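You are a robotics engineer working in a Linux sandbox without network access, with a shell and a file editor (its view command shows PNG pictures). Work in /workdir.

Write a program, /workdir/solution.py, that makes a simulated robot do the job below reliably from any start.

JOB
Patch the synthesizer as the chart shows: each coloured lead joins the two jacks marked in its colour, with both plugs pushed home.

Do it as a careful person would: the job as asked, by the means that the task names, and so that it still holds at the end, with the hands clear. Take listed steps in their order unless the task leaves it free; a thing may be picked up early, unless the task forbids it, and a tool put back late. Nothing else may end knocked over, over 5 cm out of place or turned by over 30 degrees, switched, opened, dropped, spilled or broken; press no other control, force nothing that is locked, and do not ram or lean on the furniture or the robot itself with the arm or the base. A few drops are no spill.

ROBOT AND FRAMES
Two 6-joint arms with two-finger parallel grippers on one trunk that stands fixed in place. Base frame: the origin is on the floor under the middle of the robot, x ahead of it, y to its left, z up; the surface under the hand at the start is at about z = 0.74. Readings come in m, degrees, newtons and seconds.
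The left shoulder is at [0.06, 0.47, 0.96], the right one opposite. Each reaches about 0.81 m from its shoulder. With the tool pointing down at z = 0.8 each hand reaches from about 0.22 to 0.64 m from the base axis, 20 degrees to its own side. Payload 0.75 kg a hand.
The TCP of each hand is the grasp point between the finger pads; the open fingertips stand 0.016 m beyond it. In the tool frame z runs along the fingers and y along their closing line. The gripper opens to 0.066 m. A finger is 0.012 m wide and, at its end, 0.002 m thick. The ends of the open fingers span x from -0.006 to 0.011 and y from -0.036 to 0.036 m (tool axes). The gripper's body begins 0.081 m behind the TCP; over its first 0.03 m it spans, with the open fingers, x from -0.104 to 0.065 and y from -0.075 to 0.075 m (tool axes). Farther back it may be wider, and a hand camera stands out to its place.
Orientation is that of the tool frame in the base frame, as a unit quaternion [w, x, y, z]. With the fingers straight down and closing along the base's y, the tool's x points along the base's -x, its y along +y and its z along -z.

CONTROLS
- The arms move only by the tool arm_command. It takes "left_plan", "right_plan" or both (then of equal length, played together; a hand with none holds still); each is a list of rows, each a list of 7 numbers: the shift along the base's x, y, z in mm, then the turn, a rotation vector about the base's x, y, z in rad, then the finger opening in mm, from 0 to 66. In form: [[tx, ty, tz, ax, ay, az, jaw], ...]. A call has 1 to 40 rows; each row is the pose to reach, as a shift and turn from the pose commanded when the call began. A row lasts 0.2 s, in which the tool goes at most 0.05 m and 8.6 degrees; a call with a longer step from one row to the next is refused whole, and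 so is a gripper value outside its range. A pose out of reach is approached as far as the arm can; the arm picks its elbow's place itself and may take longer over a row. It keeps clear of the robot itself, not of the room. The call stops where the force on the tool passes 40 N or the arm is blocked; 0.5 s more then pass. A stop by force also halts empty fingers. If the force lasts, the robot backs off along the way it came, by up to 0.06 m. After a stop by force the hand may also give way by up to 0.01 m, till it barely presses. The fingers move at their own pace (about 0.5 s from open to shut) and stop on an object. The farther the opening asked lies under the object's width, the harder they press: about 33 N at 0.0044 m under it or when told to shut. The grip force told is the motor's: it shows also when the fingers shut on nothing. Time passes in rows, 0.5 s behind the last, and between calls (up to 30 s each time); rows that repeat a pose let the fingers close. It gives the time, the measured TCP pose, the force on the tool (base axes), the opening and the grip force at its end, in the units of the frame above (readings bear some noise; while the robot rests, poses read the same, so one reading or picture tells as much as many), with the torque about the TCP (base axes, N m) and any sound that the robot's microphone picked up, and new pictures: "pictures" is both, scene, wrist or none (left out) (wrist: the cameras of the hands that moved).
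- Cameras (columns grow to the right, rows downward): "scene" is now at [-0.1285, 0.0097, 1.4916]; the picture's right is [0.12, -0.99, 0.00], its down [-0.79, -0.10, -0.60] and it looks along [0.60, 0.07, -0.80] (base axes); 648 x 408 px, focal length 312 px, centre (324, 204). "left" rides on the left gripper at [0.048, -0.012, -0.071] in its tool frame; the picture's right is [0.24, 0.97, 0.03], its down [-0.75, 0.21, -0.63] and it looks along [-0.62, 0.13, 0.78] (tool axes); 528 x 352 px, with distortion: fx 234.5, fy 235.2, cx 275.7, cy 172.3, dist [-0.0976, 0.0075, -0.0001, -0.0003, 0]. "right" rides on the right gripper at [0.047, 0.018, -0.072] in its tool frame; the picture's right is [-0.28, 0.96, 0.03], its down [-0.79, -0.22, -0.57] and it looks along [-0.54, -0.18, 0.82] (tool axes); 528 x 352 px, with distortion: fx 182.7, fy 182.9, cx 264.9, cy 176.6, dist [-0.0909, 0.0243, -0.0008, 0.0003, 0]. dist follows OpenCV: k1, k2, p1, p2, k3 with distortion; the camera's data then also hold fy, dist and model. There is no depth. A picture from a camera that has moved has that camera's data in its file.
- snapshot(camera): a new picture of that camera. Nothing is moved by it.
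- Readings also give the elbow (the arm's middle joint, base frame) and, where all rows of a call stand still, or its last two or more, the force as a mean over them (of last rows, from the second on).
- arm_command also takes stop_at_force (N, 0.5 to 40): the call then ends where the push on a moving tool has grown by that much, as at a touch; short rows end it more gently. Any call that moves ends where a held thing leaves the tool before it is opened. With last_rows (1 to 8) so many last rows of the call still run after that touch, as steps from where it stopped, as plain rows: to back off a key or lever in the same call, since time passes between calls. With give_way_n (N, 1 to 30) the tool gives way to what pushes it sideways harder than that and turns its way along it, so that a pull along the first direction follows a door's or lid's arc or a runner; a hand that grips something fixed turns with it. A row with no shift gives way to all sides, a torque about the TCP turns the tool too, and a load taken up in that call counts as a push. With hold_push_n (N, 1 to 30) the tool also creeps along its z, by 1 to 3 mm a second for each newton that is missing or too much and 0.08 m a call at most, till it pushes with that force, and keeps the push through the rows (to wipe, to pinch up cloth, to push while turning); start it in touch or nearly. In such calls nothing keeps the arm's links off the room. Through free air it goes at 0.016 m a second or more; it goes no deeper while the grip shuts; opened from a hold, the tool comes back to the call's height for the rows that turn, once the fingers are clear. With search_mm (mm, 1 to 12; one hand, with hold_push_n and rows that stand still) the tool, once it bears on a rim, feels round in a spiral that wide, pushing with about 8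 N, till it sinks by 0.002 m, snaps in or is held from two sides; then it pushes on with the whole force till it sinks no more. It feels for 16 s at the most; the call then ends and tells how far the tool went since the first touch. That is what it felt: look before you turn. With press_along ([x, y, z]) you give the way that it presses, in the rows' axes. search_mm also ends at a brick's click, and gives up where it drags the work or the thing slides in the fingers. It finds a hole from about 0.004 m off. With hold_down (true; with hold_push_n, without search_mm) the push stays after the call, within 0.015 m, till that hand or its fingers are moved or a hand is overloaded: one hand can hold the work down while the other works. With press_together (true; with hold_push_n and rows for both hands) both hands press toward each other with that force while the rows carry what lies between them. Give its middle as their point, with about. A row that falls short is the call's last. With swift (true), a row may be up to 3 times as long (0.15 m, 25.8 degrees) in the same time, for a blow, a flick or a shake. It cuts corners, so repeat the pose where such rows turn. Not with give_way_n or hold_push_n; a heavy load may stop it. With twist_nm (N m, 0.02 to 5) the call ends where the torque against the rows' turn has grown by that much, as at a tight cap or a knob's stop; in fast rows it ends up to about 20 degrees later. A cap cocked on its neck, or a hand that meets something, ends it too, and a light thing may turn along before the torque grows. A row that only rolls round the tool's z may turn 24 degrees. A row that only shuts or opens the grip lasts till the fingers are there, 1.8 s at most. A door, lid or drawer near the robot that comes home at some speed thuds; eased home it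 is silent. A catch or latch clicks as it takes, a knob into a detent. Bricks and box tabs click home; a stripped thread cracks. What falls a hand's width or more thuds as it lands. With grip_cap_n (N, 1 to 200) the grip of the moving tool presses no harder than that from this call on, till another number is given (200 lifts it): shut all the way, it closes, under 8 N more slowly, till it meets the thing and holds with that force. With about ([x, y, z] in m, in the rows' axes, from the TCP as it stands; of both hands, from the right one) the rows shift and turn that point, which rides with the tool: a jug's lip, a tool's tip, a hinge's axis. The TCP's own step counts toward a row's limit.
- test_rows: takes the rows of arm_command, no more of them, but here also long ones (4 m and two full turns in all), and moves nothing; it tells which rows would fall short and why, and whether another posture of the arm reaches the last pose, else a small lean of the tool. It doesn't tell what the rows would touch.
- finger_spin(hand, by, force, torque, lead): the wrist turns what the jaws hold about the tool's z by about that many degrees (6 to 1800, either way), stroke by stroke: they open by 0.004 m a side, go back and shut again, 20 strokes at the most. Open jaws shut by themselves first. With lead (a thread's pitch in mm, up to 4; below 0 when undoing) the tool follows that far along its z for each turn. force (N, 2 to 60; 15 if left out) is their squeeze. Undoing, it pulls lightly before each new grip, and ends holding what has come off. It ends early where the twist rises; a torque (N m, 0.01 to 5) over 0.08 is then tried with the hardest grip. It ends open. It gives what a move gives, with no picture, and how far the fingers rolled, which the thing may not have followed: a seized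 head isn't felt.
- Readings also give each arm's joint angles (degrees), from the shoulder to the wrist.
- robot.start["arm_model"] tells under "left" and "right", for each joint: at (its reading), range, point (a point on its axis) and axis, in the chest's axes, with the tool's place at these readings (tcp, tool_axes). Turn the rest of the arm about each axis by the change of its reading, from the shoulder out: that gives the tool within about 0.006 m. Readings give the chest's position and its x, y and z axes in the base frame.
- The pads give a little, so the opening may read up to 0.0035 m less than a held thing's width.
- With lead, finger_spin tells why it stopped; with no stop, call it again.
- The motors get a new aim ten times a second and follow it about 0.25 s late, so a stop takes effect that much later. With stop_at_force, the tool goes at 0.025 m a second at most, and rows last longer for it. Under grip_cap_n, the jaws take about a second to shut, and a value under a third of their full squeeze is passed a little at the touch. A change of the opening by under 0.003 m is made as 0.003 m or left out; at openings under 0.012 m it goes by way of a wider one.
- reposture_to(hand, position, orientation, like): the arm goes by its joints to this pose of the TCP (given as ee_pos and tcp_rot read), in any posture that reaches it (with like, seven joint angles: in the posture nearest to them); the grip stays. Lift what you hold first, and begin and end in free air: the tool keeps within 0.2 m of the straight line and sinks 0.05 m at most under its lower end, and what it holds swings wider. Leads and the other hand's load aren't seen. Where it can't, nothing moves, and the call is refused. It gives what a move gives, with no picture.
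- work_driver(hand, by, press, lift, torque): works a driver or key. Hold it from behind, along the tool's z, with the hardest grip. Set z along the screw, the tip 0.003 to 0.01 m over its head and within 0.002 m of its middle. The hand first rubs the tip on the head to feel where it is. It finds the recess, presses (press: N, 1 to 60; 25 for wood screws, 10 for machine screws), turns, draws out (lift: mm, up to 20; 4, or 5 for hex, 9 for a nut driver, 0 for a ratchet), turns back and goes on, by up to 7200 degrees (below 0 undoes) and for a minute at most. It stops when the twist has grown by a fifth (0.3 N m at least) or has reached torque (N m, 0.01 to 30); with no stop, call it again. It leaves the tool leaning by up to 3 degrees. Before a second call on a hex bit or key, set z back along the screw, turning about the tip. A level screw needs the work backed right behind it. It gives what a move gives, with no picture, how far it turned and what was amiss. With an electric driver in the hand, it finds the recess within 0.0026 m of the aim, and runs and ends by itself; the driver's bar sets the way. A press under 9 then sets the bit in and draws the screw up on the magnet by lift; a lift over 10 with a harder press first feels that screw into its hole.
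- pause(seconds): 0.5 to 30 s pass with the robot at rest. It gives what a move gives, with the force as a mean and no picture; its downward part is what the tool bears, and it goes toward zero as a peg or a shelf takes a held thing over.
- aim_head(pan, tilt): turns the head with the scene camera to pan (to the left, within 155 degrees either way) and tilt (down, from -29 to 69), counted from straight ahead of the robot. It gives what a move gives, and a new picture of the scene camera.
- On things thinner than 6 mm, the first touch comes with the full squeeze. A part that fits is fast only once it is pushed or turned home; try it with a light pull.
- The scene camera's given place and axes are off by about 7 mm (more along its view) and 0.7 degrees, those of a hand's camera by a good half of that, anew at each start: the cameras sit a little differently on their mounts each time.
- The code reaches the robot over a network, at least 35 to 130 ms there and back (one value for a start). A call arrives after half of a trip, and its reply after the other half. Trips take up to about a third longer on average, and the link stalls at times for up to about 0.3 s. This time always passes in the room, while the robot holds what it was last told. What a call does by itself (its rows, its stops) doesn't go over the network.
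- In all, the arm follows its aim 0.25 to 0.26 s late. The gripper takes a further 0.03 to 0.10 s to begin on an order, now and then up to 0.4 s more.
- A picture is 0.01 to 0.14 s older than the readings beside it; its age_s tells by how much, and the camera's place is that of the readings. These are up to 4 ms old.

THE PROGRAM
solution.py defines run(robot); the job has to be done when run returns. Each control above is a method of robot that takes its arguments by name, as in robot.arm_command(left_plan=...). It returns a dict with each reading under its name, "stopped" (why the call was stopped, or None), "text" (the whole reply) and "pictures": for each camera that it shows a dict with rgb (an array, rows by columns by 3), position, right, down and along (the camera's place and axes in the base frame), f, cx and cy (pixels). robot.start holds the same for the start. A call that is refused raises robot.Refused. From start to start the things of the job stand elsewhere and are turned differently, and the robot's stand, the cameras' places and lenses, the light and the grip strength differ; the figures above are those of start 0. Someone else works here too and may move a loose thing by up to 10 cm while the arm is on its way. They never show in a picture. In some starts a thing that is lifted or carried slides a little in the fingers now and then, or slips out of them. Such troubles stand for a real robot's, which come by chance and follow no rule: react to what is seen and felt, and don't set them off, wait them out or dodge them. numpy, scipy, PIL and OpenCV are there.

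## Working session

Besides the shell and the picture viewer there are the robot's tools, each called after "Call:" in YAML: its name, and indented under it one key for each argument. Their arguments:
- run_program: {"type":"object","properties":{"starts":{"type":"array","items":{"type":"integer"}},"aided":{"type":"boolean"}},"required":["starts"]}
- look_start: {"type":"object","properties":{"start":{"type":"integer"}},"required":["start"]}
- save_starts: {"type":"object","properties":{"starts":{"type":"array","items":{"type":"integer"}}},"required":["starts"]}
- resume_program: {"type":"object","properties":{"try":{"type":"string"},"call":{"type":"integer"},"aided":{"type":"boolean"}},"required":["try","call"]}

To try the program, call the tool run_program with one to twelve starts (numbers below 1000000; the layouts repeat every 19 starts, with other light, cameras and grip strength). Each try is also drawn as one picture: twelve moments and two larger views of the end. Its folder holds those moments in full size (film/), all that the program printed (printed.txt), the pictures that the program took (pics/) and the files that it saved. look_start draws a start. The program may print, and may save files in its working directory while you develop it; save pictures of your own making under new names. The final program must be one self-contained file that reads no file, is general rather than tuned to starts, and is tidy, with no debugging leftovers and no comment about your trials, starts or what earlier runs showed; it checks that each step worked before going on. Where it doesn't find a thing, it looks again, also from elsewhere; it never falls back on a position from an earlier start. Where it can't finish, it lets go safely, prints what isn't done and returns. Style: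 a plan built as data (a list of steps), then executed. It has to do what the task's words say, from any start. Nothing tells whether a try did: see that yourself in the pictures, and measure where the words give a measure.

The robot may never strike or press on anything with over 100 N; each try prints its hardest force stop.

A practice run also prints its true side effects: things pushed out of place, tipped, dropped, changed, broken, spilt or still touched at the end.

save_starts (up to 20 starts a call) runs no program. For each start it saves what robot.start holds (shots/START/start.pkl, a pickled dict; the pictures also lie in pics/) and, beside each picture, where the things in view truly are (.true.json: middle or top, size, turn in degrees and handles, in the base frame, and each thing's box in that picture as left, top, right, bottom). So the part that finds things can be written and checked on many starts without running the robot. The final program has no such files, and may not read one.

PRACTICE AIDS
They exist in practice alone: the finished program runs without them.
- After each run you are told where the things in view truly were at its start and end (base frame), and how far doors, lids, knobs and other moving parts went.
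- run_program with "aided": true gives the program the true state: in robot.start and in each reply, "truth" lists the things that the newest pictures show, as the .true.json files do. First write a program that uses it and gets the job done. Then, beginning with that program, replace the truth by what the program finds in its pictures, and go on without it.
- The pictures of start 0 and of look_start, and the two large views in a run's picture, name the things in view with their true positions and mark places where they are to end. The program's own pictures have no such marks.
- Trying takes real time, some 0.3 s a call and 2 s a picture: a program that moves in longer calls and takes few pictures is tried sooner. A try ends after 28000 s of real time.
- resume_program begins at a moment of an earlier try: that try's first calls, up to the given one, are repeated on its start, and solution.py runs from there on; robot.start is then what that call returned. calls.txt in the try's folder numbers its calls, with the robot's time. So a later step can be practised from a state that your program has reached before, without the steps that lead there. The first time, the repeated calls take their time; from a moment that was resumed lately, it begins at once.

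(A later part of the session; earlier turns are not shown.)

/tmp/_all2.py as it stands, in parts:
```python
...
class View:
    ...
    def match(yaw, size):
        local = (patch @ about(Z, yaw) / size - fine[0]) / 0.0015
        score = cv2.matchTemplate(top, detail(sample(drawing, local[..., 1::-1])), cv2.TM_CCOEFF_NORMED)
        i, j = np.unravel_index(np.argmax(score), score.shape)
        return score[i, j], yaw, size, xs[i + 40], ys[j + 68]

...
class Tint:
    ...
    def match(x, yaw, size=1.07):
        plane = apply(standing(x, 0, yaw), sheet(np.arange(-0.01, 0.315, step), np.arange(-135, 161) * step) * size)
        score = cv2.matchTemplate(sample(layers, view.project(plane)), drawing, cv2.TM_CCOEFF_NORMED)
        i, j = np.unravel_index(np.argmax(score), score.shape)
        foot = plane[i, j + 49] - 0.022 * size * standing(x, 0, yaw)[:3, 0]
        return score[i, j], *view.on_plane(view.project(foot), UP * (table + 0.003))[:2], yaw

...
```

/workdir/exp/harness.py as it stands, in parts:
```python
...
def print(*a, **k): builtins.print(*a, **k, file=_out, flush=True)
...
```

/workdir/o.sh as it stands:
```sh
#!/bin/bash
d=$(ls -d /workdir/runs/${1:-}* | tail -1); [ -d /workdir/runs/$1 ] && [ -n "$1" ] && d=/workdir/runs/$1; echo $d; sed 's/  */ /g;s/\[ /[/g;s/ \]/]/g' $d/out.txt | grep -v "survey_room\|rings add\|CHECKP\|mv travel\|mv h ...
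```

```bash
cd /workdir && cat exp/harness.py exp/full.py; cat seg.sh sm.py; python sm.py 030 | head -120
```

```text
# ---------------------------------------------------------------- development harness
import pickle, builtins, traceback, base64, zlib, io
np.set_printoptions(precision=4, suppress=True, linewidth=200)
rad = np.radians
_out = open("out.txt", "w")
def print(*a, **k): builtins.print(*a, **k, file=_out, flush=True)
class _Pickler(pickle.Pickler):
    def persistent_id(self, o):
        if isinstance(o, Proxy): return "robot"
        if isinstance(o, Hold): return next(n for n in ("BY_PIN", "BY_BODY", "READY") if globals()[n] is o)
        if isinstance(o, type) and globals().get(o.__name__) is o and o.__module__ == Proxy.__module__: return o.__name__
class _Unpickler(pickle.Unpickler):
    def persistent_load(self, p): return PROXY if p == "robot" else globals()[p]
def _dumps(o):
    b = io.BytesIO(); _Pickler(b).dump(o); return zlib.compress(b.getvalue(), 1)
def checkpoint(state, tag=""):
    open("state_%d.bin" % PROXY.n, "wb").write(_dumps(state)); print("CHECKPOINT", PROXY.n, tag)
def keep(name, o):
    open("keep_%d_%s.bin" % (PROXY.n, name), "wb").write(_dumps(o))
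def note(*a):
    print("[%d t=%.0f]" % (PROXY.n, PROXY.t), *a)
class Proxy:
    def __init__(self, robot):
        self.r = robot; self.start = robot.start; self.Refused = robot.Refused; self.log = []; self.n = RESUME_CALL; self.t = 0; self.rig = None
    def __getattr__(self, name):
        f = getattr(self.r, name)
        def g(**kw):
            self.n += 1
            r = f(**kw)
            self.t = r.get("time", self.t)
            e = dict(r); e["pictures"] = {c: {**p, "rgb": zlib.crc32(np.ascontiguousarray(p["rgb"]).tobytes())} for c, p in (r.get("pictures") or {}).items()}
            self.log.append((self.n, name, kw, e))
            extra = [l for l in r.get("text", "").split("\n") if any(w in l for w in ("sound", "heard", "short", "stopp", "click", "thud"))]
            if extra: note("   >>", extra)
            return r
        return g
def run(robot):
    global PROXY
    PROXY = Proxy(robot)
    try:
        main(PROXY, _Unpickler(io.BytesIO(zlib.decompress(base64.b64decode(STATE)))).load() if STATE else None)
    except Exception:
        print("\n".join(l for l in traceback.format_exc().split("\n")[3:] if l.strip(" ~^"))); builtins.print("EXC")
    finally:
        pickle.dump(PROXY.log, open("log.pkl", "wb"))
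def show(arm, goal=None, tag=""):
    t = arm.tool
    e = "" if goal is None else "err %s %s" % (((t - goal)[:3, 3] * 1000).round(1), np.degrees(rotvec(t[:3, :3] @ goal[:3, :3].T)).round(1))
    note(tag, arm.hand, t[:3, 3], e, "q", np.degrees(arm.q).round(), "F", arm.force, "open", arm.opening)
def grasp_on(plug,s,h,phi,depth=.009):
    a=plug[:3,2];h=unit(h-np.dot(h,a)*a)
    ax=frame(a*np.cos(phi)+h*np.sin(phi),a*np.sin(phi)-h*np.cos(phi))
    return pose(ax,plug[:3,3]+a*s-ax@[.002,0,depth])
def moved(T,d): return pose(T[:3,:3],T[:3,3]+d)
def pshow(tag,p,arm,sc=None):
    h=inverse(arm.tool)@p
    note(tag,np.round(sc,2) if sc else '',p[:3,3],p[:3,2],'in',arm.hand,(h[:3,3]*1e3).round(1),np.degrees([np.arctan2(h[0,2],h[2,2]),h[1,2]]).round(1))
import sys, time
def _f(x, k=1, n=1):
    return " ".join(("%%.%df" % n) % v for v in np.ravel(x) * k)
def _caller(d=2):
    f = sys._getframe(d)
    while f.f_code.co_name in ("feasible", "w", "<lambda>", "<genexpr>", "go", "reach", "<listcomp>"): f = f.f_back
    return f.f_code.co_name
def _wrap(owner, name, after):
    d = owner if isinstance(owner, dict) else None
    f = d[name] if d else getattr(owner, name)
    def w(*a, **k):
        t0 = time.process_time(); r = f(*a, **k); after(_caller(), r, time.process_time() - t0, *a, **k); return r
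    if d: d[name] = w
    else: setattr(owner, name, w)
VIEWS, FITS, G = {}, [], globals()
def _seen(who, v, dt, rig, arm=None):
    v.picture["n"] = PROXY.n
    VIEWS[PROXY.n] = dict(who=who if who != "shot" else _caller(4), cam=arm.hand if arm else "scene", place=v.place, tool=arm.tool if arm else None, jaw=arm.opening if arm else 0, colour=NOW[0],
                          picture={**v.picture, "rgb": cv2.imencode(".jpg", v.rgb, [cv2.IMWRITE_JPEG_QUALITY, 96, cv2.IMWRITE_JPEG_SAMPLING_FACTOR, cv2.IMWRITE_JPEG_SAMPLING_FACTOR_444])[1]})
def _fit(who, r, dt, shots, guess, spread, *a, **k):
    FITS.append(dict(who=who, n=[s.view.picture["n"] for s in shots], colour=shots[0].colour, guess=guess, spread=spread, plug=r[0], scores=r[1]))
    d = inverse(guess) @ r[0]
    if who != "fitted": note("  fit", who, _f(r[1], 1, 2), "d", _f(d[:3, 3], 1e3), "tilt", _f(d[:2, 2], 57.3))
def _min(who, r, dt, *a, **k):
    if who not in ("plan_seating", "find_chart", "search_plug"): note("  opt", who, "%.1f" % r[1], _f(r[0], 1, 2) if len(r[0]) < 12 else "", "cpu %.1f" % dt)
def _move(who, r, dt, rig, paths, *a, **k):
    note("  mv", who, *["%s %s e %s F %s o %.1f" % (m.hand[0], _f(m.tool[:3, 3], 1e3, 0), _f((m.tool - m.kin.forward(p[-1]))[:3, 3], 1e3), _f(rig.reply[m.hand + "_force"], 1, 0), m.opening * 1e3) for m, p in paths.items()])
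def _held(arm): return "held %s phi %.1f" % (_f(arm.held[:3, 3], 1e3), np.degrees(np.arctan2(arm.held[0, 2], arm.held[2, 2])))
NOW = [None]
_wrap(Rig, "look", _seen); _wrap(Rig, "look_round", _seen); _wrap(G, "find_plug", _fit); _wrap(G, "minimise", _min); _wrap(Rig, "move", _move)
_wrap(Rig, "grip", lambda who, r, dt, rig, arm, jaw: note("  grip", arm.hand[0], jaw, "%.1f" % (arm.opening * 1e3), "F", _f(rig.reply[arm.hand + "_force"], 1, 0)))
_wrap(G, "close_on", lambda who, r, dt, rig, arm, *a: note("  closed", _held(arm)))
_wrap(G, "sight_panel", lambda who, r, dt, v, panel, *a: note("  rings", who, r and len(r[1])))
_wrap(G, "watch_swing", lambda who, r, dt, rig, arm, c, p: note("  swing %.1f" % (r[1] * 1e3), _f(apply(inverse(p), r[0][:3, 3]), 1e3)))
def _tip(rig, p):
    d = apply(p, UP * PIN_LENGTH * rig.room.size) - rig.room.jacks; return _f(d[np.argmin(length(d))], 1e3)
_wrap(G, "loose_plugs", lambda who, r, dt, *a: note("  loose", [(_f(p[:3, 3], 1e3, 0), round(s, 2)) for p, s in r]))
SEAT = [None]
def _st(): s = SEAT[0]; return _f(about(Z, -s.forward) @ s.tip, 1e3)
def _aimed(who, r, dt, s): SEAT[0] = s; note("  aim", _held(s.arm), "fix", _f(apply(s.fix, s.arm.tool[:3, 3]) - s.arm.tool[:3, 3], 1e3), "tip", _st())
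_wrap(Seating, "take_aim", _aimed)
def _sh(who, r, dt, rig, arm, colour):
    note("  held " + ("seen" if who == "take_aim" else "first"), _held(arm), "lat %.1f slid %.1f" % (np.degrees(arm.held[1, 2]), (r or -.001) * 1e3), _f(FITS[-1]["scores"], 1, 2))
    FITS[-1]["plug"] = arm.tool @ arm.held
_wrap(G, "see_held", _sh)
_wrap(G, "see_slant", lambda who, r, dt, rig, arm, *a: note("  slant", _held(arm), _f(FITS[-2]["scores"], 1, 2)))
def _stroked(who, r, dt, s, aside, h):
    note("  @", "dry" if h > 0 else "dip", _st(), "F", _f(s.rig.reply[s.arm.hand + "_force"], 1, 0))
def _missed(who, r, dt, s, n, *a):
    if who == "find_hole" and (n[-1] == 12 or s.tip[2] < -0.006):
        note("  @ deep", _st(), n[-1])
        if s.tip[2] > -0.006: s.rig.look(s.arm)
def _laid(who, r, dt, rig, *a): rig.look_round()
_wrap(Seating, "press", _missed); _wrap(G, "lay_loop", _laid)
_wrap(Seating, "stroke", _stroked)
_wrap(Seating, "press", lambda who, r, dt, s, n, *a: note("  @ press", n[-1], a, "SNAP" * s.rig.snapped, _st(), "lean", _f((about(Z, -s.forward) @ (s.fix @ s.arm.tool @ s.arm.held)[:3, 2])[:2], 57.3), "F", _f(s.rig.reply[s.arm.hand + "_force"], 1, 0)))
def _announce(name):
    f = G[name]
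    def w(rig, *a, **k):
        note(name.upper(), *[getattr(x, "hand", x) for x in a if isinstance(x, (str, int, Arm))]); return f(rig, *a, **k)
    G[name] = w
for _n in ("pick_up", "hand_over", "catch_other_end", "plug_in", "recover", "show_plug"): _announce(_n)
_advance = advance
def advance(rig, step, *a):
    NOW[0] = step.colour
    for arm in rig.arms: arm.picture = {**arm.picture, "rgb": arm.picture["rgb"] * 0}
    rig.head_picture = {**rig.head_picture, "rgb": rig.head_picture["rgb"] * 0}; rig.reply = {**rig.reply, "pictures": None}
    checkpoint((rig, PLAN)); return _advance(rig, step, *a)
def main(robot, state):
    global PLAN
    try:
        if state:
            rig, PLAN = state
        else:
            rig = Rig(robot); survey_room(rig); PLAN = make_plan(study_chart(rig))
        for step in PLAN[:LEADS]:
            if not carry_out(rig, step): print("GAVE UP", step.colour); break
        else: overlook(rig)
        print("SEATED", len(rig.room.seated))
    finally:
        pickle.dump((VIEWS, FITS), open("views.pkl", "wb"))
_wrap(G, "search_lead", lambda who, r, dt, *a: note("  chosen %.1f" % r.cost, r.arm.hand, _f(r.plug[:3, 3], 1e3, 0), "entry", _f(r.entry, 1e3, 0), r.jaw))
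_wrap(G, "wind_lead", _laid)
#!/bin/bash
# seg.sh run_start from to [grep -v pattern]
r=$(printf %03d ${1%_*})_start${1#*_}
/workdir/o.sh $r | awk -v a=$2 -v b=$3 '/^\[/{n=substr($1,2)+0} n>=a&&n<=b' | grep -v "${4:-mv \|fit \|opt }" | sed 's/ t=[0-9]*\]//;s/^\[//' | cut -c1-${W:-150}
import sys,glob,re
# sm.py RUN [start]: one line a lead
for d in sorted(glob.glob('/workdir/runs/%03d_start%s'%(int(sys.argv[1]),sys.argv[2] if len(sys.argv)>2 else '*')),key=lambda p:int(p.split('start')[1])):
    out=[];col=None
    for l in open(d+'/out.txt'):
        m=re.match(r'\[(\d+) t=\d+\] (PICK_UP|HAND_OVER|CATCH_OTHER_END|PLUG_IN|SHOW_PLUG|PUT_DOWN) (.*)',l)
        if m:
            w=m[3].split();c=[x for x in w if x not in('left','right') and not x.isdigit()];c=c[0] if c else col;h=[x for x in w if x in('left','right')]
            if c!=col:out.append('\n  '+c+':');col=c
            out.append({'PICK_UP':'P','HAND_OVER':'H','CATCH_OTHER_END':'C','PLUG_IN':'I','SHOW_PLUG':'S','PUT_DOWN':'D'}[m[2]]+(h[0][0] if m[2]=='PLUG_IN' else '')+m[1])
        elif '@ deep' in l: out[-1]+='.'
        elif l.startswith(('TROUBLE','NOT ','GAVE','SEATED','Not ')): out.append('<'+l.strip().replace('TROUBLE ','').replace('the ','')[:60]+'>')
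        elif 'thud' in l: out.append('THUD')
        elif re.match(r'\w*(Error|Exception)',l): out.append(l.strip())
    print(d.split('_')[-1],' '.join(out))
start0 
  red: P74 H89 C101 <right hand missed plug> C123 <right hand missed plug> C142 <right hand missed plug> C161 Il177. H198 Il210. 
  orange: P232 H247 H257 C269 <right hand missed plug> C291 <right hand missed plug> C310 Il326. H345 Il357. 
  yellow: P380 H395 H405 C417 <right hand missed plug> C439 Il455. H478 <a move was stopped: stopped in row 10 (left hand): force on > H483 Il495. 
  green: P518 H535 H545 C557 <right hand missed plug> C579 <right hand missed plug> C598 <right hand missed plug> C617 <right hand missed plug> C636 <right hand missed plug> <GAVE UP green> <SEATED 6>
start1 
  red: P74 H89 C101 Il120. H140 Il152. 
  orange: P175 H190 THUD H200 C212 Il231. H249 Il261. 
  yellow: P284 H299 H309 C321 <right hand missed plug> C343 Il359. H378 Il390. 
  green: P414 H429 H439 C451 <right hand missed plug> C473 <right hand missed plug> C492 <right hand missed plug> C511 <right hand missed plug> C530 <right hand missed plug> <GAVE UP green> <SEATED 6>
start3 
  red: P74 H89 C101 Il120. H138 Il150. 
  orange: P174 H193 H203 C215 Il242. H263 Il275. 
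  yellow: P294 H309 H319 C331 Il350. H368 Il380. 
  green: P399 H414 H424 C436 Il455. H476 Il488. 
  blue: P510 <a move was stopped: stopped in row 4 (left hand): force on t> P514 <a move was stopped: stopped in row 4 (left hand): force on t>
start4 
  red: P74 H89 C101 Il120. H142 Il154. 
  orange: P178 H193 H203 C215 Il234. H253 Il265. 
  yellow: P289 H304 H314 C326 Il345. H368 Il380. 
  green: P403 H418 C430 Ir449. H470 Ir482. 
  blue: P505 H520 H530 C542 Ir561. H582 Ir594. 
  purple: P618 H633 H643 C655 Ir674. H693 Ir705. 
  teal: P728 H743 C755 Ir774. H794 Ir806. <NOT SNAPPED teal 11> 
  pink: P839 H854 H864 C876 <left hand missed plug> C898 Ir914. H933 Ir945. <NOT SNAPPED pink 21> 
  white: P976 <no white plug was found that can be picked up> P1032 <no white plug was found that can be picked up> P1087 <no white plug was found that can be picked up> P1143 <no white plug was found that can be picked up> P1199 <no white plug was found that can be picked up> <GAVE UP white> <SEATED 16>
start7 
  red: P74 H89 C101 <right hand missed plug> C123 <right hand missed plug> C142 <right hand missed plug> C161 <right hand missed plug> C180 <right hand missed plug> <GAVE UP red> <SEATED 0>
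start9 
  red: P74 H89 C101 <right hand missed plug> C123 <right hand missed plug> C142 <right hand missed plug> C161 <right hand missed plug> C180 <right hand missed plug> <GAVE UP red> <SEATED 0>
start10 
  red: P74 H89 C101 <right hand missed plug> C123 Il139. H158 Il170. 
  orange: P191 H206 THUD H216 C228 Il247. H268 Il280. 
  yellow: P303 <no yellow plug was found that can be picked up> P359 <no yellow plug was found that can be picked up> P415 <no yellow plug was found that can be picked up> P471 <no yellow plug was found that can be picked up> P527 <no yellow plug was found that can be picked up> <GAVE UP yellow> <SEATED 4>
start12 
  red: P74 H89 C101 <right hand missed plug> C123 <right hand missed plug> C142 Il158. H180 Il192. <NOT SNAPPED red 2> 
  orange: P221 H236 H246 C258 <right hand missed plug> C280 <right hand missed plug> C299 <right hand missed plug> C318 <right hand missed plug> C337 <right hand missed plug> <GAVE UP orange> <SEATED 2>
```

```bash
cd /workdir && W=170 ./seg.sh 30_7 101 142 "XXXX"; echo; W=170 ./seg.sh 29_0 101 118 "XXXX"
```

```text
101 fit see_held 0.93 d -2.1 0.4 1.4 tilt -0.0 0.2
101 held first held 6.1 0.2 25.6 phi 19.8 lat 0.2 slid 0.5 0.93
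101 slant held 6.1 0.2 25.6 phi 19.8 0.91
101 CATCH_OTHER_END left red
102 opt wind_lead 2.0 0.36 0.20 1.18 0.27 0.03 -0.73 cpu 0.1
102 opt wind_lead 2.6 0.41 0.19 1.18 0.09 -0.31 -1.89 cpu 0.1
103 mv wind_lead l 405 188 1208 e 0.1 0.3 0.4 F -10 7 -5 o 12.9
104 opt plan_catch 1.8 0.23 1.30 cpu 0.0
106 fit see_plug 0.98 d 9.1 -64.0 -2.9 tilt -3.0 -6.4
106 opt plan_catch 1.2 -0.53 1.25 cpu 0.0
108 fit see_plug 0.92 0.96 d -2.5 -0.7 1.7 tilt 0.2 0.5
108 opt plan_catch 0.6 0.00 1.26 cpu 0.0
110 fit see_plug 0.92 0.91 0.96 d -2.2 -0.4 -0.0 tilt -4.2 -0.3
112 fit see_plug 0.91 d -1.0 -0.1 -0.1 tilt -3.0 -0.2
114 fit see_plug 0.92 d -0.9 -0.1 -0.0 tilt -3.0 -0.2
116 fit see_plug 0.92 d -0.9 -0.0 -0.0 tilt -3.0 -0.2
118 fit see_plug 0.91 d -1.0 -0.0 -0.0 tilt -3.1 -0.2
118 swing 0.0 -0.9 -0.1 -0.0
119 mv take r 423 149 897 e 0.9 -0.8 1.8 F -4 -11 4 o 37.8
120 grip r 0 3.1 F -6 -8 4
121 grip r 16.0 16.0 F -3 -8 3
122 mv close_on r 392 112 882 e 0.8 -0.3 -3.1 F 4 10 -6 o 16.0
TROUBLE the right hand missed the plug
122 RECOVER
123 mv recover r 372 90 912 e 0.3 0.4 -2.1 F 4 8 -6 o 16.0
123 CATCH_OTHER_END left red
123 opt plan_catch 0.7 -0.22 1.30 cpu 0.0
125 fit see_plug 0.49 d -39.6 -60.7 3.1 tilt -11.3 -2.1
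125 opt plan_catch 2.3 0.43 1.19 cpu 0.0
127 fit see_plug 0.80 0.39 d 10.7 3.9 -9.1 tilt -0.7 1.2
127 opt plan_catch 1.3 -0.00 1.19 cpu 0.0
129 fit see_plug 0.83 0.81 0.47 d 0.6 -0.1 0.8 tilt -1.2 -0.4
131 fit see_plug 0.83 d -0.3 -0.1 -0.2 tilt -0.2 -0.3
133 fit see_plug 0.83 d -0.3 -0.1 -0.2 tilt -0.4 -0.3
135 fit see_plug 0.83 d -0.4 -0.1 -0.2 tilt -0.5 -0.3
137 fit see_plug 0.82 d -0.4 -0.1 -0.2 tilt -0.5 -0.3
137 swing 0.1 -0.3 -0.1 -0.2
138 mv take r 423 151 899 e -0.5 0.1 2.3 F -5 -7 3 o 37.8
139 grip r 0 2.7 F -2 -4 3
140 grip r 16.0 15.6 F -5 -9 3
141 mv close_on r 413 103 886 e -0.0 -0.1 -2.6 F 5 9 -5 o 15.6
TROUBLE the right hand missed the plug
141 RECOVER
142 mv recover r 405 75 921 e -0.2 0.3 -0.8 F 5 8 -5 o 15.6
142 CATCH_OTHER_END left red
142 opt plan_catch 0.7 0.23 1.30 cpu 0.0

101 fit see_held 0.71 d -2.2 0.5 1.3 tilt 0.0 0.4
101 held first held 7.0 0.3 24.3 phi 22.1 lat 0.4 slid 0.7 0.71
101 slant held 7.0 0.3 24.3 phi 22.1 0.82
101 CATCH_OTHER_END left red
101 opt plan_catch 1.4 0.42 1.18 cpu 0.0
103 fit see_plug 0.80 d -31.1 10.8 -3.6 tilt -8.2 0.6
103 opt plan_catch 3.1 -0.79 1.17 cpu 0.0
105 fit see_plug 0.80 0.00 d 11.0 -12.1 -0.4 tilt 5.4 -2.2
105 opt plan_catch 0.5 0.00 1.24 cpu 0.0
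107 fit see_plug 0.82 0.63 0.00 d 0.9 -1.3 0.5 tilt -1.7 -1.0
109 fit see_plug 0.81 d 0.2 0.0 0.2 tilt -0.5 -0.5
111 fit see_plug 0.82 d 0.2 0.0 0.2 tilt -0.6 -0.4
113 fit see_plug 0.82 d 0.2 0.0 0.2 tilt -0.5 -0.5
115 fit see_plug 0.81 d 0.3 0.0 0.3 tilt -0.7 -0.5
115 swing 0.1 0.2 0.0 0.2
116 mv take r 418 150 899 e -0.4 0.1 2.4 F -5 -10 3 o 37.8
117 grip r 0 4.8 F -6 -9 3
117 closed held -15.3 0.0 2.7 phi 71.2
117 PLUG_IN left red 0
117 opt plan_waiting 0.0 0.48 0.10 0.94 -0.43 0.08 1.00 cpu 0.1
```

```bash
cd /workdir && cat > cg.py <<'E'
import sys,glob,re
for d in sorted(glob.glob('/workdir/runs/%03d_start*'%int(sys.argv[1])),key=lambda p:int(p.split('start')[1])):
    out=[];inc=False
    for l in open(d+'/out.txt'):
        m=re.match(r'\[(\d+) t=\d+\] (PICK_UP|HAND_OVER|CATCH_OTHER_END|PLUG_IN|SHOW_PLUG|PUT_DOWN) (.*)',l)
        if m: inc=m[2][0]+m[2][1].lower()
        m=re.search(r'grip (\w) 0 ([\d.]+)',l)
        if m and inc in sys.argv[2].split(','): out.append(m[1]+m[2])
    print(d.split('_')[-1],' '.join(out))
E
python cg.py 29 Ca; python cg.py 30 Ca; echo; python cg.py 29 Ha;  python cg.py 30 Ha; cat vw.py; python vw.py 3 1 30_7:106,108,118 29_0:103,105,115
```

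```text
start0 r4.8 r4.8 r4.8 r4.8 r4.8 r4.8 r4.8 l4.8 l4.8
start2 r5.3 r5.3 r5.3 r5.3 r5.3 r5.3 r5.3 r2.9 r5.3
start3 r5.0
start5 r4.6 r4.6 r4.6 l4.6 l4.6 l4.6 l4.6 l4.6 l0.0 l0.0 l0.0 l0.0
start6 r5.2
start8 r4.4 r4.4 r4.4 r4.4 r4.4 r4.4 r4.4 l4.4
start0 r2.6 r2.9 r2.6 r4.2 r2.6 r2.2 r4.8 r2.6 r4.8 r2.9 r2.6 r2.9 r2.6 r2.6
start1 r4.9 r4.9 r3.1 r4.9 r2.9 r2.6 r2.7 r2.4 r2.6
start3 r5.0 r5.0 r5.0 r5.0
start4 r5.5 r5.5 r5.5 l5.5 l5.5 l5.5 l5.5 l3.5 l5.5
start7 r3.1 r2.7 r2.7 r3.1 r2.7
start9 r2.9 r2.9 r2.9 r2.9 r2.9
start10 r3.0 r5.1 r5.1
start12 r3.1 r3.1 r5.1 r3.2 r2.9 r3.1 r2.7 r3.1

start0 l12.2 l12.2 r4.8 l12.2 l12.2 r4.8 l12.2 l12.2 r4.8 l12.2 l12.2 l12.2 l12.2 l12.2 l12.2 r4.8 l12.2 l12.2 l4.8 r12.2 r12.2 r12.2 r12.2
start2 l13.7 l13.7 r5.3 l13.7 l13.4 r5.3 l13.7 l13.4 r5.3 l13.4 l13.7 l13.7 l13.7 l13.7 l13.4 r5.3 l13.7 l13.7 l13.7 l13.7 r13.7
start3 l13.0
start5 l11.8 l11.8 r4.6 l11.8 l11.5 r4.6 l11.8 l11.5 r12.0 r11.5 l4.6 r11.8 r11.8 l4.6 r11.8 r11.5 r11.5 r11.8 l4.6 r11.8 r12.0 r11.8
start6 l13.3 l12.9
start8 l11.4 l11.7 r4.4 l11.7 l11.7 r4.4 l11.4 l11.4 r4.4 l11.4 l11.7 l11.4 l11.7 l11.4 l11.7 r2.1 r2.1 r2.3 r2.1 r4.4 l11.4 l11.7 l4.4 r11.7 r11.4 r11.7
start0 l12.2 l12.2 r4.8 l12.2 l12.2 r4.8 l12.2 l12.2 r4.8 l12.2
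start1 l12.8 l12.6 r4.9 l12.6 l12.8 r4.9 l12.6 l12.8 r4.4 l12.8
start3 l13.0 l13.0 r5.0 l13.1 l13.1 r5.0 l13.1 l13.1 r5.0 l13.0 l13.0
start4 l13.3 l13.7 r5.5 l13.7 l13.7 r5.5 l13.3 l13.7 r13.3 r13.7 l5.5 r13.3 r13.3 l5.5 r13.3 r13.7 r13.7 r13.3 l5.5 r13.7 r13.7
start7 l12.9
start9 l12.2
start10 l13.2 l13.2 r5.4 l13.2 l13.2
start12 l13.3 l13.1 r5.1 l13.0
from dev import *; loadall()
# vw.py cols scale run:n,n,a-b ...   views with fits drawn (scale 'z' = zoom on the fits)
cols,s=int(sys.argv[1]),sys.argv[2];ims=[]
for spec in sys.argv[3:]:
    run,ns=spec.split(':');d=rundir(run) if run.isdigit() else '/workdir/runs/%03d_start%s'%(int(run.split('_')[0]),run.split('_')[1])
    V,F=pickle.load(open(d+'/views.pkl','rb'))
    for t in ns.split(','):
        if t=='last': sel=[max(V)]
        elif t[0].isdigit(): a,b=(t.split('-')*2)[:2];sel=[n for n in V if int(a)<=n<=int(b)]
        else: sel=[n for n in V if V[n]['who']==t]
        for n in sel:
            e=V[n];v=View({**e['picture'],'rgb':cv2.imdecode(e['picture']['rgb'],1)},e['place']);fs=[f for f in F if n in f['n']]
            lab='%s:%d %s %s '%(run,n,e['cam'][0],e['who'][:9])+' '.join('%.2f'%f['scores'][f['n'].index(n)] for f in fs[-4:])
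            if s=='z':
                if fs: ims.append(drawplug(v,fs[-1]['plug'],1.0,256,lab))
                continue
            im=v.rgb;k=float(s);flip=im.shape[0]==352
            if flip: M=np.array([[-k,0,527*k],[0,-k,351*k]])
            else: c=v.project([.5,.06,.79]);M=np.array([[1.6*k,0,k*(264-1.6*c[0])],[0,1.6*k,k*(176-1.6*c[1])]])
            im=cv2.warpAffine(im,M,(int(528*k),int(352*k)),flags=cv2.INTER_CUBIC)
            for f in fs:
                P=outline(v.eye,f['plug'][None,:3,3],f['plug'][None,:3,2],1.0,MARKS)[0][0]
                for q in v.project(P)@M[:,:2].T+M[:,2]: cv2.circle(im,tuple(int(x) for x in q),0,(0,255,255),-1)
            cv2.putText(im,lab,(4,13),0,.42,(255,255,0),1);ims.append(im)
grid(ims,cols)
```

View /workdir/v/a.png

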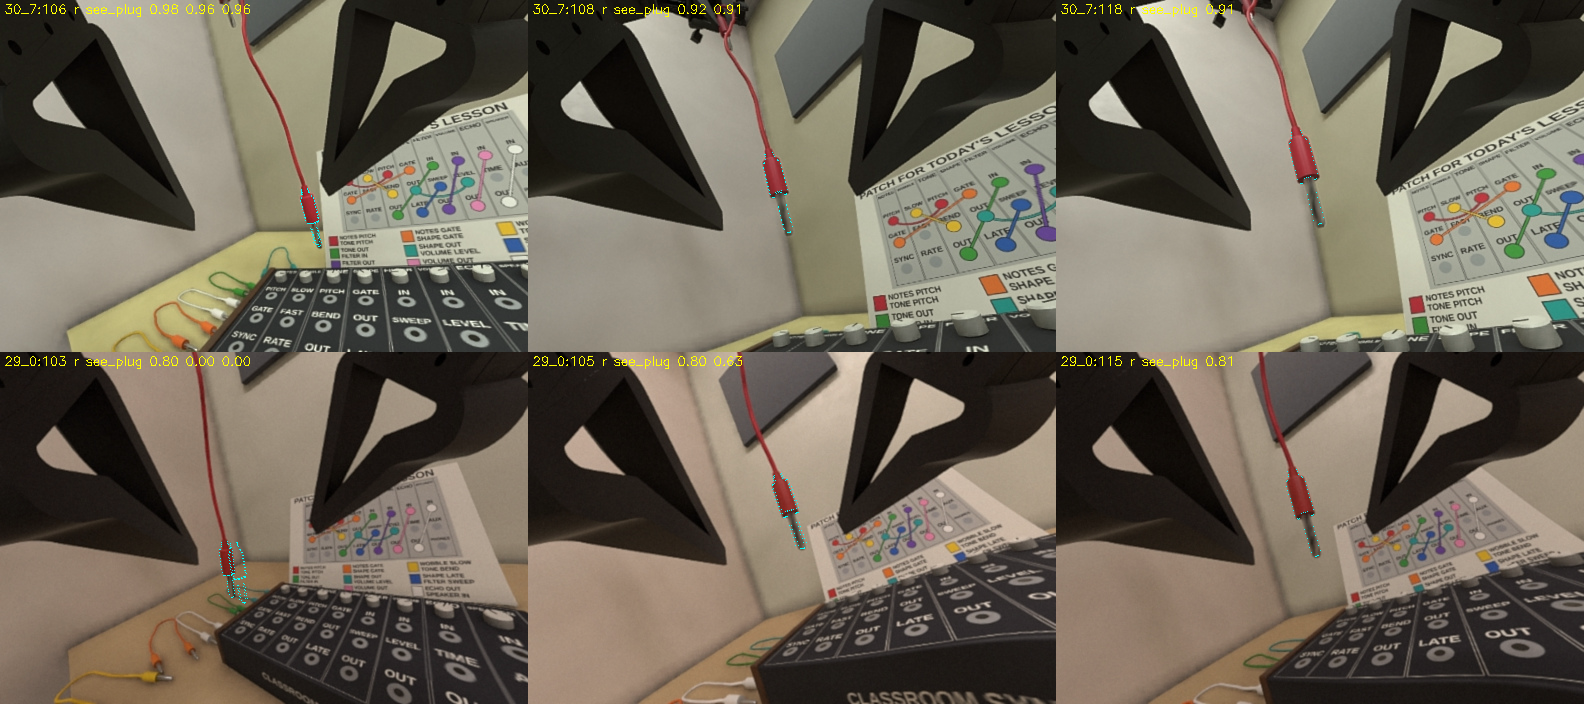

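```bash
cd /workdir && cat ho.py; python ho.py 29 catch | cut -c1-200 | head -50; python ho.py 30 catch | cut -c1-200
```

```text
from dev import *; loadall(); import re,collections
# ho.py RUN: final fit against first guess, for each kind of hand-over
R=collections.defaultdict(list)
for d in sorted(glob.glob('/workdir/runs/%03d_start*'%int(sys.argv[1])),key=lambda p:int(p.split('start')[1])):
    V,F=pickle.load(open(d+'/views.pkl','rb'));ev=[(int(m[1]),m[2],m[3],m[4]) for m in (re.match(r'\[(\d+) t=\d+\] ([A-Z_]+) ?(\w*) ?(\w*)',l) for l in open(d+'/out.txt')) if m]
    for e,nx in zip(ev,ev[1:]+[(9999,)]):
        if e[1] not in('HAND_OVER','CATCH_OTHER_END'): continue
        fs=[f for f in F if e[0]<f['n'][0]<=nx[0] and f['who']=='see_plug']
        if len(fs)<2: continue
        rig=kept(d+'/state_%d.bin'%e[0])[0];g=rig.arms[e[2]=='right']
        kind='catch' if e[1][0]=='C' else 'body' if g.hold is not BY_PIN else 'first' if rig.room.anchor is None else 'second'
        G=fs[0]['guess'];P=fs[-1]['plug'];st=UP*(0.02 if kind in('catch','body') else -0.016)
        R[kind,e[2][0]].append((d.split('start')[1],e[3][:3],(apply(P,st)-apply(G,st))@G[:3,:3]*1e3,np.degrees(P[:3,2]@G[:3,:2]),fs[0]['scores'][0],fs[-1]['scores'][0]))
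for k in sorted(R):
    A=np.array([np.r_[r[2],r[3]] for r in R[k] if r[1]!='whi'])
    print(k,len(A),'mean',A.mean(0).round(1),'sd',A.std(0).round(1))
    if len(sys.argv)>2 and k[0] in sys.argv[2]: print('   ','; '.join('%s%s %s %s %.1f %.1f'%(r[0],r[1],','.join('%.0f'%x for x in r[2]),','.join('%.0f'%x for x in r[3]),r[4],r[5]) for r in R[k]))
('body', 'l') 23 mean [-2.2  0.8  0.5 -3.2  0.4] sd [3.4 2.4 2.1 3.9 1.2]
('body', 'r') 5 mean [ 1.   1.8  0.6 -2.  -1.1] sd [1.7 2.6 1.8 2.1 1.2]
('catch', 'l') 28 mean [10.2  6.7 -7.8 -2.3  0.8] sd [19.1  7.6 14.1  5.   3.5]
    0red -14,10,-1 -3,0 0.8 0.8; 0ora 19,14,0 -2,3 0.8 0.7; 0yel 26,8,5 2,-0 0.9 0.9; 0gre 60,15,-8 0,1 1.0 1.0; 0blu -7,12,-1 7,1 0.8 0.9; 0pur 2,6,-5 -2,1 0.9 1.0; 0tea 20,9,-4 3,0 0.9 1.0; 2red -5,
('catch', 'r') 7 mean [16.8  2.   1.5 -0.2 -1.4] sd [14.5  4.5  5.   2.3  0.9]
    0pin 22,-5,1 1,-0 0.9 0.9; 0whi 20,8,-16 -0,-2 0.5 0.6; 5gre 2,0,-9 -4,-2 1.0 0.9; 5blu 16,3,1 2,-2 1.0 0.8; 5pur 36,10,3 2,-0 1.0 0.9; 5tea -5,5,1 -2,-2 1.0 0.9; 5pin 36,3,8 -2,-1 1.0 0.9; 5whi 8
('first', 'l') 7 mean [ 4.4 -0.3 -1.9  0.3  0.9] sd [0.9 1.2 1.5 1.9 0.9]
('first', 'r') 27 mean [ 1.6  0.2 -1.2  0.9 -1.2] sd [1.5 2.1 1.8 1.2 1.3]
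('second', 'l') 7 mean [ 2.2 -0.6 -0.1  0.8  2.2] sd [1.3 1.3 1.  1.8 1.3]
('second', 'r') 26 mean [ 1.9  2.3 -0.5 -2.1 -2.8] sd [2.  2.2 2.2 3.4 2.3]
('body', 'l') 13 mean [-0.6  0.3  1.5 -2.7  0.7] sd [1.5 2.  2.2 2.1 1.2]
('body', 'r') 3 mean [-0.4  2.6 -1.  -1.4 -1.3] sd [1.1 1.3 1.6 0.6 1.2]
('catch', 'l') 51 mean [ -4.4 -55.5  -0.2  -8.1  -2. ] sd [15.4 11.5  5.1  2.7  4.1]
    0red -5,-74,-4 -10,-8 0.8 0.9; 0red -34,-62,-4 -11,1 0.5 0.9; 0red -5,-73,-4 -10,-8 0.8 0.9; 0red -34,-61,-4 -10,1 0.7 0.9; 0ora 8,-35,5 -10,-5 0.9 0.9; 0ora -4,-33,6 -8,4 1.0 0.9; 0ora 11,-31,6 -
('catch', 'r') 6 mean [ 3.5 46.9  3.1 -1.6 -3.6] sd [ 8.1 12.1  5.5  4.6  6.1]
    4gre -8,62,-6 -8,6 1.0 0.9; 4blu 12,41,11 -2,-3 0.9 0.9; 4pur 14,38,2 0,-5 0.9 1.0; 4tea -1,66,-1 -4,1 1.0 1.0; 4pin 7,38,6 -4,-9 0.8 0.8; 4pin -4,37,6 7,-12 0.9 0.8
('first', 'l') 5 mean [1.8 1.9 0.2 0.2 0.8] sd [1.1 0.7 1.5 0.7 0.4]
('first', 'r') 21 mean [ 1.1  0.1 -2.6  1.  -1. ] sd [1.3 1.7 1.9 1.5 2.4]
('second', 'l') 5 mean [ 0.7 -0.1 -0.5 -2.2  2.1] sd [0.9 0.7 1.4 1.8 2. ]
('second', 'r') 16 mean [ 1.1  0.4 -0.  -3.3 -3.5] sd [1.  1.  1.4 2.8 1.8]
```

```bash
cd /workdir && cat tw.py | head -60; python tw.py 30
```

```text
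from dev import *; loadall(); import re
# tw.py RUN : twist of each lead
D=np.degrees
def hd(arm): return bearing(np.cross(arm.tool[:3,1],UP))
for d in sorted(glob.glob('/workdir/runs/%03d_start*'%int(sys.argv[1])),key=lambda p:int(p.split('start')[1])):
    L={n:r for n,_,_,r in pickle.load(open(d+'/log.pkl','rb'))};ev=[]
    for l in open(d+'/out.txt'):
        m=re.match(r'\[(\d+) t=\d+\] PLUG_IN (\w+) (\w+) (\d+)',l)
        if m: ev.append([int(m[1]),m[2],m[3],int(m[4]),None])
        m=re.match(r'\[(\d+) t=\d+\]   @ press 0.0',l)
        if m: ev[-1][4]=bearing(np.cross(toolof(L[int(m[1])],ev[-1][1])[:3,1],UP))
    ev=[e for e in ev if e[4] is not None]
    for e1,e2 in zip(ev[::2],ev[1::2]):
        r0,plan=kept(d+'/state_%d.bin'%e1[0]);r1=kept(d+'/state_%d.bin'%e2[0])[0];i=e1[1]=='right';w=r0.arms[i]
        a0,b0,a1,b1=hd(w),hd(r0.arms[1-i]),hd(r1.arms[i]),hd(r1.arms[1-i])
        if not r0.arms[1-i].hold: continue
        off=((r0.arms[1-i].tool@r0.arms[1-i].held)-(w.tool@w.held))[:3,3];de=wrap(bearing(off)-a0)
        psi=bearing(r0.room.jacks[e2[3]]-r0.room.jacks[e1[3]]);psi=wrap(psi+w.side*np.pi/2)-w.side*np.pi/2
        print(d.split('start')[1],e1[1][0],e1[2][:3],e1[3],e2[3],'a0 %4.0f b0 %4.0f d %4.0f a1 %4.0f b1 %4.0f f %4.0f %4.0f psi %4.0f twist %4.0f'%tuple(D([a0,b0,de,a1,b1,e1[4],e2[4],psi,e1[4]+e2[4]-2*psi+2*de+a0-b0-a1+b1])))
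print(D(w.kin.range).T)
0 l red 0 2 a0 -103 b0   71 d   35 a1  -56 b1   87 f  -51   -5 psi  -94 twist  171
0 l ora 8 3 a0  -99 b0   43 d  -21 a1  -47 b1   96 f  -41   -7 psi  -74 twist   59
0 l yel 1 10 a0 -102 b0   73 d  -14 a1  -50 b1   90 f  -73  -52 psi -142 twist   95
1 l red 0 2 a0 -105 b0   45 d   23 a1  -34 b1  114 f  -54   -6 psi  -97 twist  178
1 l ora 8 3 a0 -108 b0   47 d   -6 a1  -39 b1  103 f  -45   10 psi  -77 twist   93
1 l yel 1 10 a0 -107 b0   73 d   15 a1  -48 b1   98 f  -78  -55 psi -145 twist  152
3 l red 0 2 a0 -100 b0   43 d   30 a1  -40 b1  107 f  -60  -23 psi -104 twist  191
3 l ora 8 3 a0  -97 b0   44 d    1 a1  -43 b1  101 f  -49  -23 psi  -84 twist  101
3 l yel 1 10 a0 -103 b0   43 d   -8 a1  -40 b1  108 f  -71  -65 psi -152 twist  153
3 l gre 18 4 a0 -101 b0   44 d   -7 a1  -44 b1  100 f  -35  -31 psi  -57 twist   32
4 l red 0 2 a0 -104 b0   44 d   23 a1  -27 b1  110 f  -58  -12 psi  -94 twist  154
4 l ora 8 3 a0 -102 b0   43 d   -0 a1  -50 b1   95 f  -50  -15 psi  -74 twist   82
4 l yel 1 10 a0 -107 b0   45 d    3 a1  -57 b1   90 f  -82  -58 psi -142 twist  145
4 r gre 4 18 a0  104 b0  -46 d  -25 a1   52 b1  -89 f   58   54 psi  133 twist -195
4 r blu 12 19 a0  108 b0  -46 d    4 a1   37 b1 -108 f   70   48 psi  134 twist -132
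4 r pur 5 20 a0  110 b0  -45 d    3 a1   43 b1  -95 f   77   64 psi  151 twist -139
4 r tea 13 11 a0  108 b0  -46 d  -36 a1   42 b1 -101 f   50   23 psi   86 twist -159
4 r pin 6 21 a0  107 b0  -73 d   10 a1   34 b1 -109 f   83   64 psi  151 twist  -98
10 l red 0 2 a0 -109 b0   74 d   41 a1  -48 b1   96 f  -52   -4 psi  -93 twist  174
10 l ora 8 3 a0 -109 b0   47 d    0 a1  -46 b1  100 f  -42   17 psi  -73 twist  112
12 l red 0 2 a0 -103 b0   46 d   29 a1  -46 b1  101 f  -54  -13 psi -103 twist  197
[[-175. -104.    2. -175. -105. -175.]
 [ 175.   70.  178.  175.  126.  175.]]
```

```bash
cd /workdir && python vw.py 4 0.8 30_12:192-204 30_4:806-816 30_4:945-955; W=120 ./seg.sh 30_12 192 222 "mv \|fit \|opt \|dry\|rings"
```

```text
192 held first held 6.7 0.1 24.0 phi 23.8 lat 1.0 slid 0.7 0.89
192 slant held 6.7 0.1 24.0 phi 23.8 0.92
192 PLUG_IN left red 2
197 held seen held 6.4 0.3 25.0 phi 23.8 lat 0.6 slid 0.1 0.91
201 aim held 6.4 0.3 25.0 phi 23.8 fix 0.5 -0.1 -0.3 tip -0.3 -0.9 10.3
204 @ dip -0.0 -0.1 -2.2 F -1 2 3
205 @ press 6.0 () SNAP -0.7 -0.6 -3.6 lean -0.1 -0.2 F 5 -4 2
206 @ deep -2.8 0.1 -11.7 9.0
206 @ press 9.0 () SNAP -2.8 0.1 -11.7 lean -0.6 0.3 F 0 -1 8
207 @ press 14.0 (0.0,) -2.3 0.2 -19.6 lean -0.5 0.3 F 3 -6 15
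208 @ press 14.0 (0.0,) -1.7 -0.1 -26.8 lean -0.2 0.4 F 3 -5 16
209 @ press 14.0 (0.0,) -1.2 -0.3 -28.2 lean -0.1 0.3 F -0 -1 20
210 @ press 18.0 (np.float64(0.0),) -1.8 -0.4 -31.3 lean -0.2 0.2 F 2 -1 22
211 @ press 18.0 (np.float64(0.0),) -1.1 -0.4 -34.4 lean -0.1 0.1 F 2 -4 22
212 @ press 18.0 (np.float64(0.0),) -0.8 -0.2 -37.3 lean -0.1 0.1 F 2 -2 24
213 @ press 18.0 (np.float64(0.0),) -0.6 -0.1 -37.4 lean 0.1 0.2 F 1 -4 28
214 @ press 21.71343074885185 (np.float64(0.015),) -0.6 0.0 -37.2 lean 0.1 0.3 F 5 -8 22
215 @ press 25.71343074885185 (np.float64(0.015),) -0.6 0.1 -37.4 lean -0.1 0.4 F 4 -4 26
216 @ press 29.71343074885185 (np.float64(0.03),) -0.5 -0.2 -37.5 lean -0.0 0.2 F 7 -10 32
217 @ press 27.88843998758186 (0.03,) -0.5 -0.1 -37.4 lean 0.0 0.1 F 8 -11 29
218 @ press 27.70723429233172 (0.03,) -0.5 -0.0 -37.5 lean -0.2 0.2 F 6 -8 30
219 @ press 0.0 () -1.0 0.1 -36.9 lean 0.0 0.0 F 2 -4 -0
NOT SNAPPED red 2
220 grip l 23 23.1 F 7 -9 -2
221 PICK_UP orange left
```

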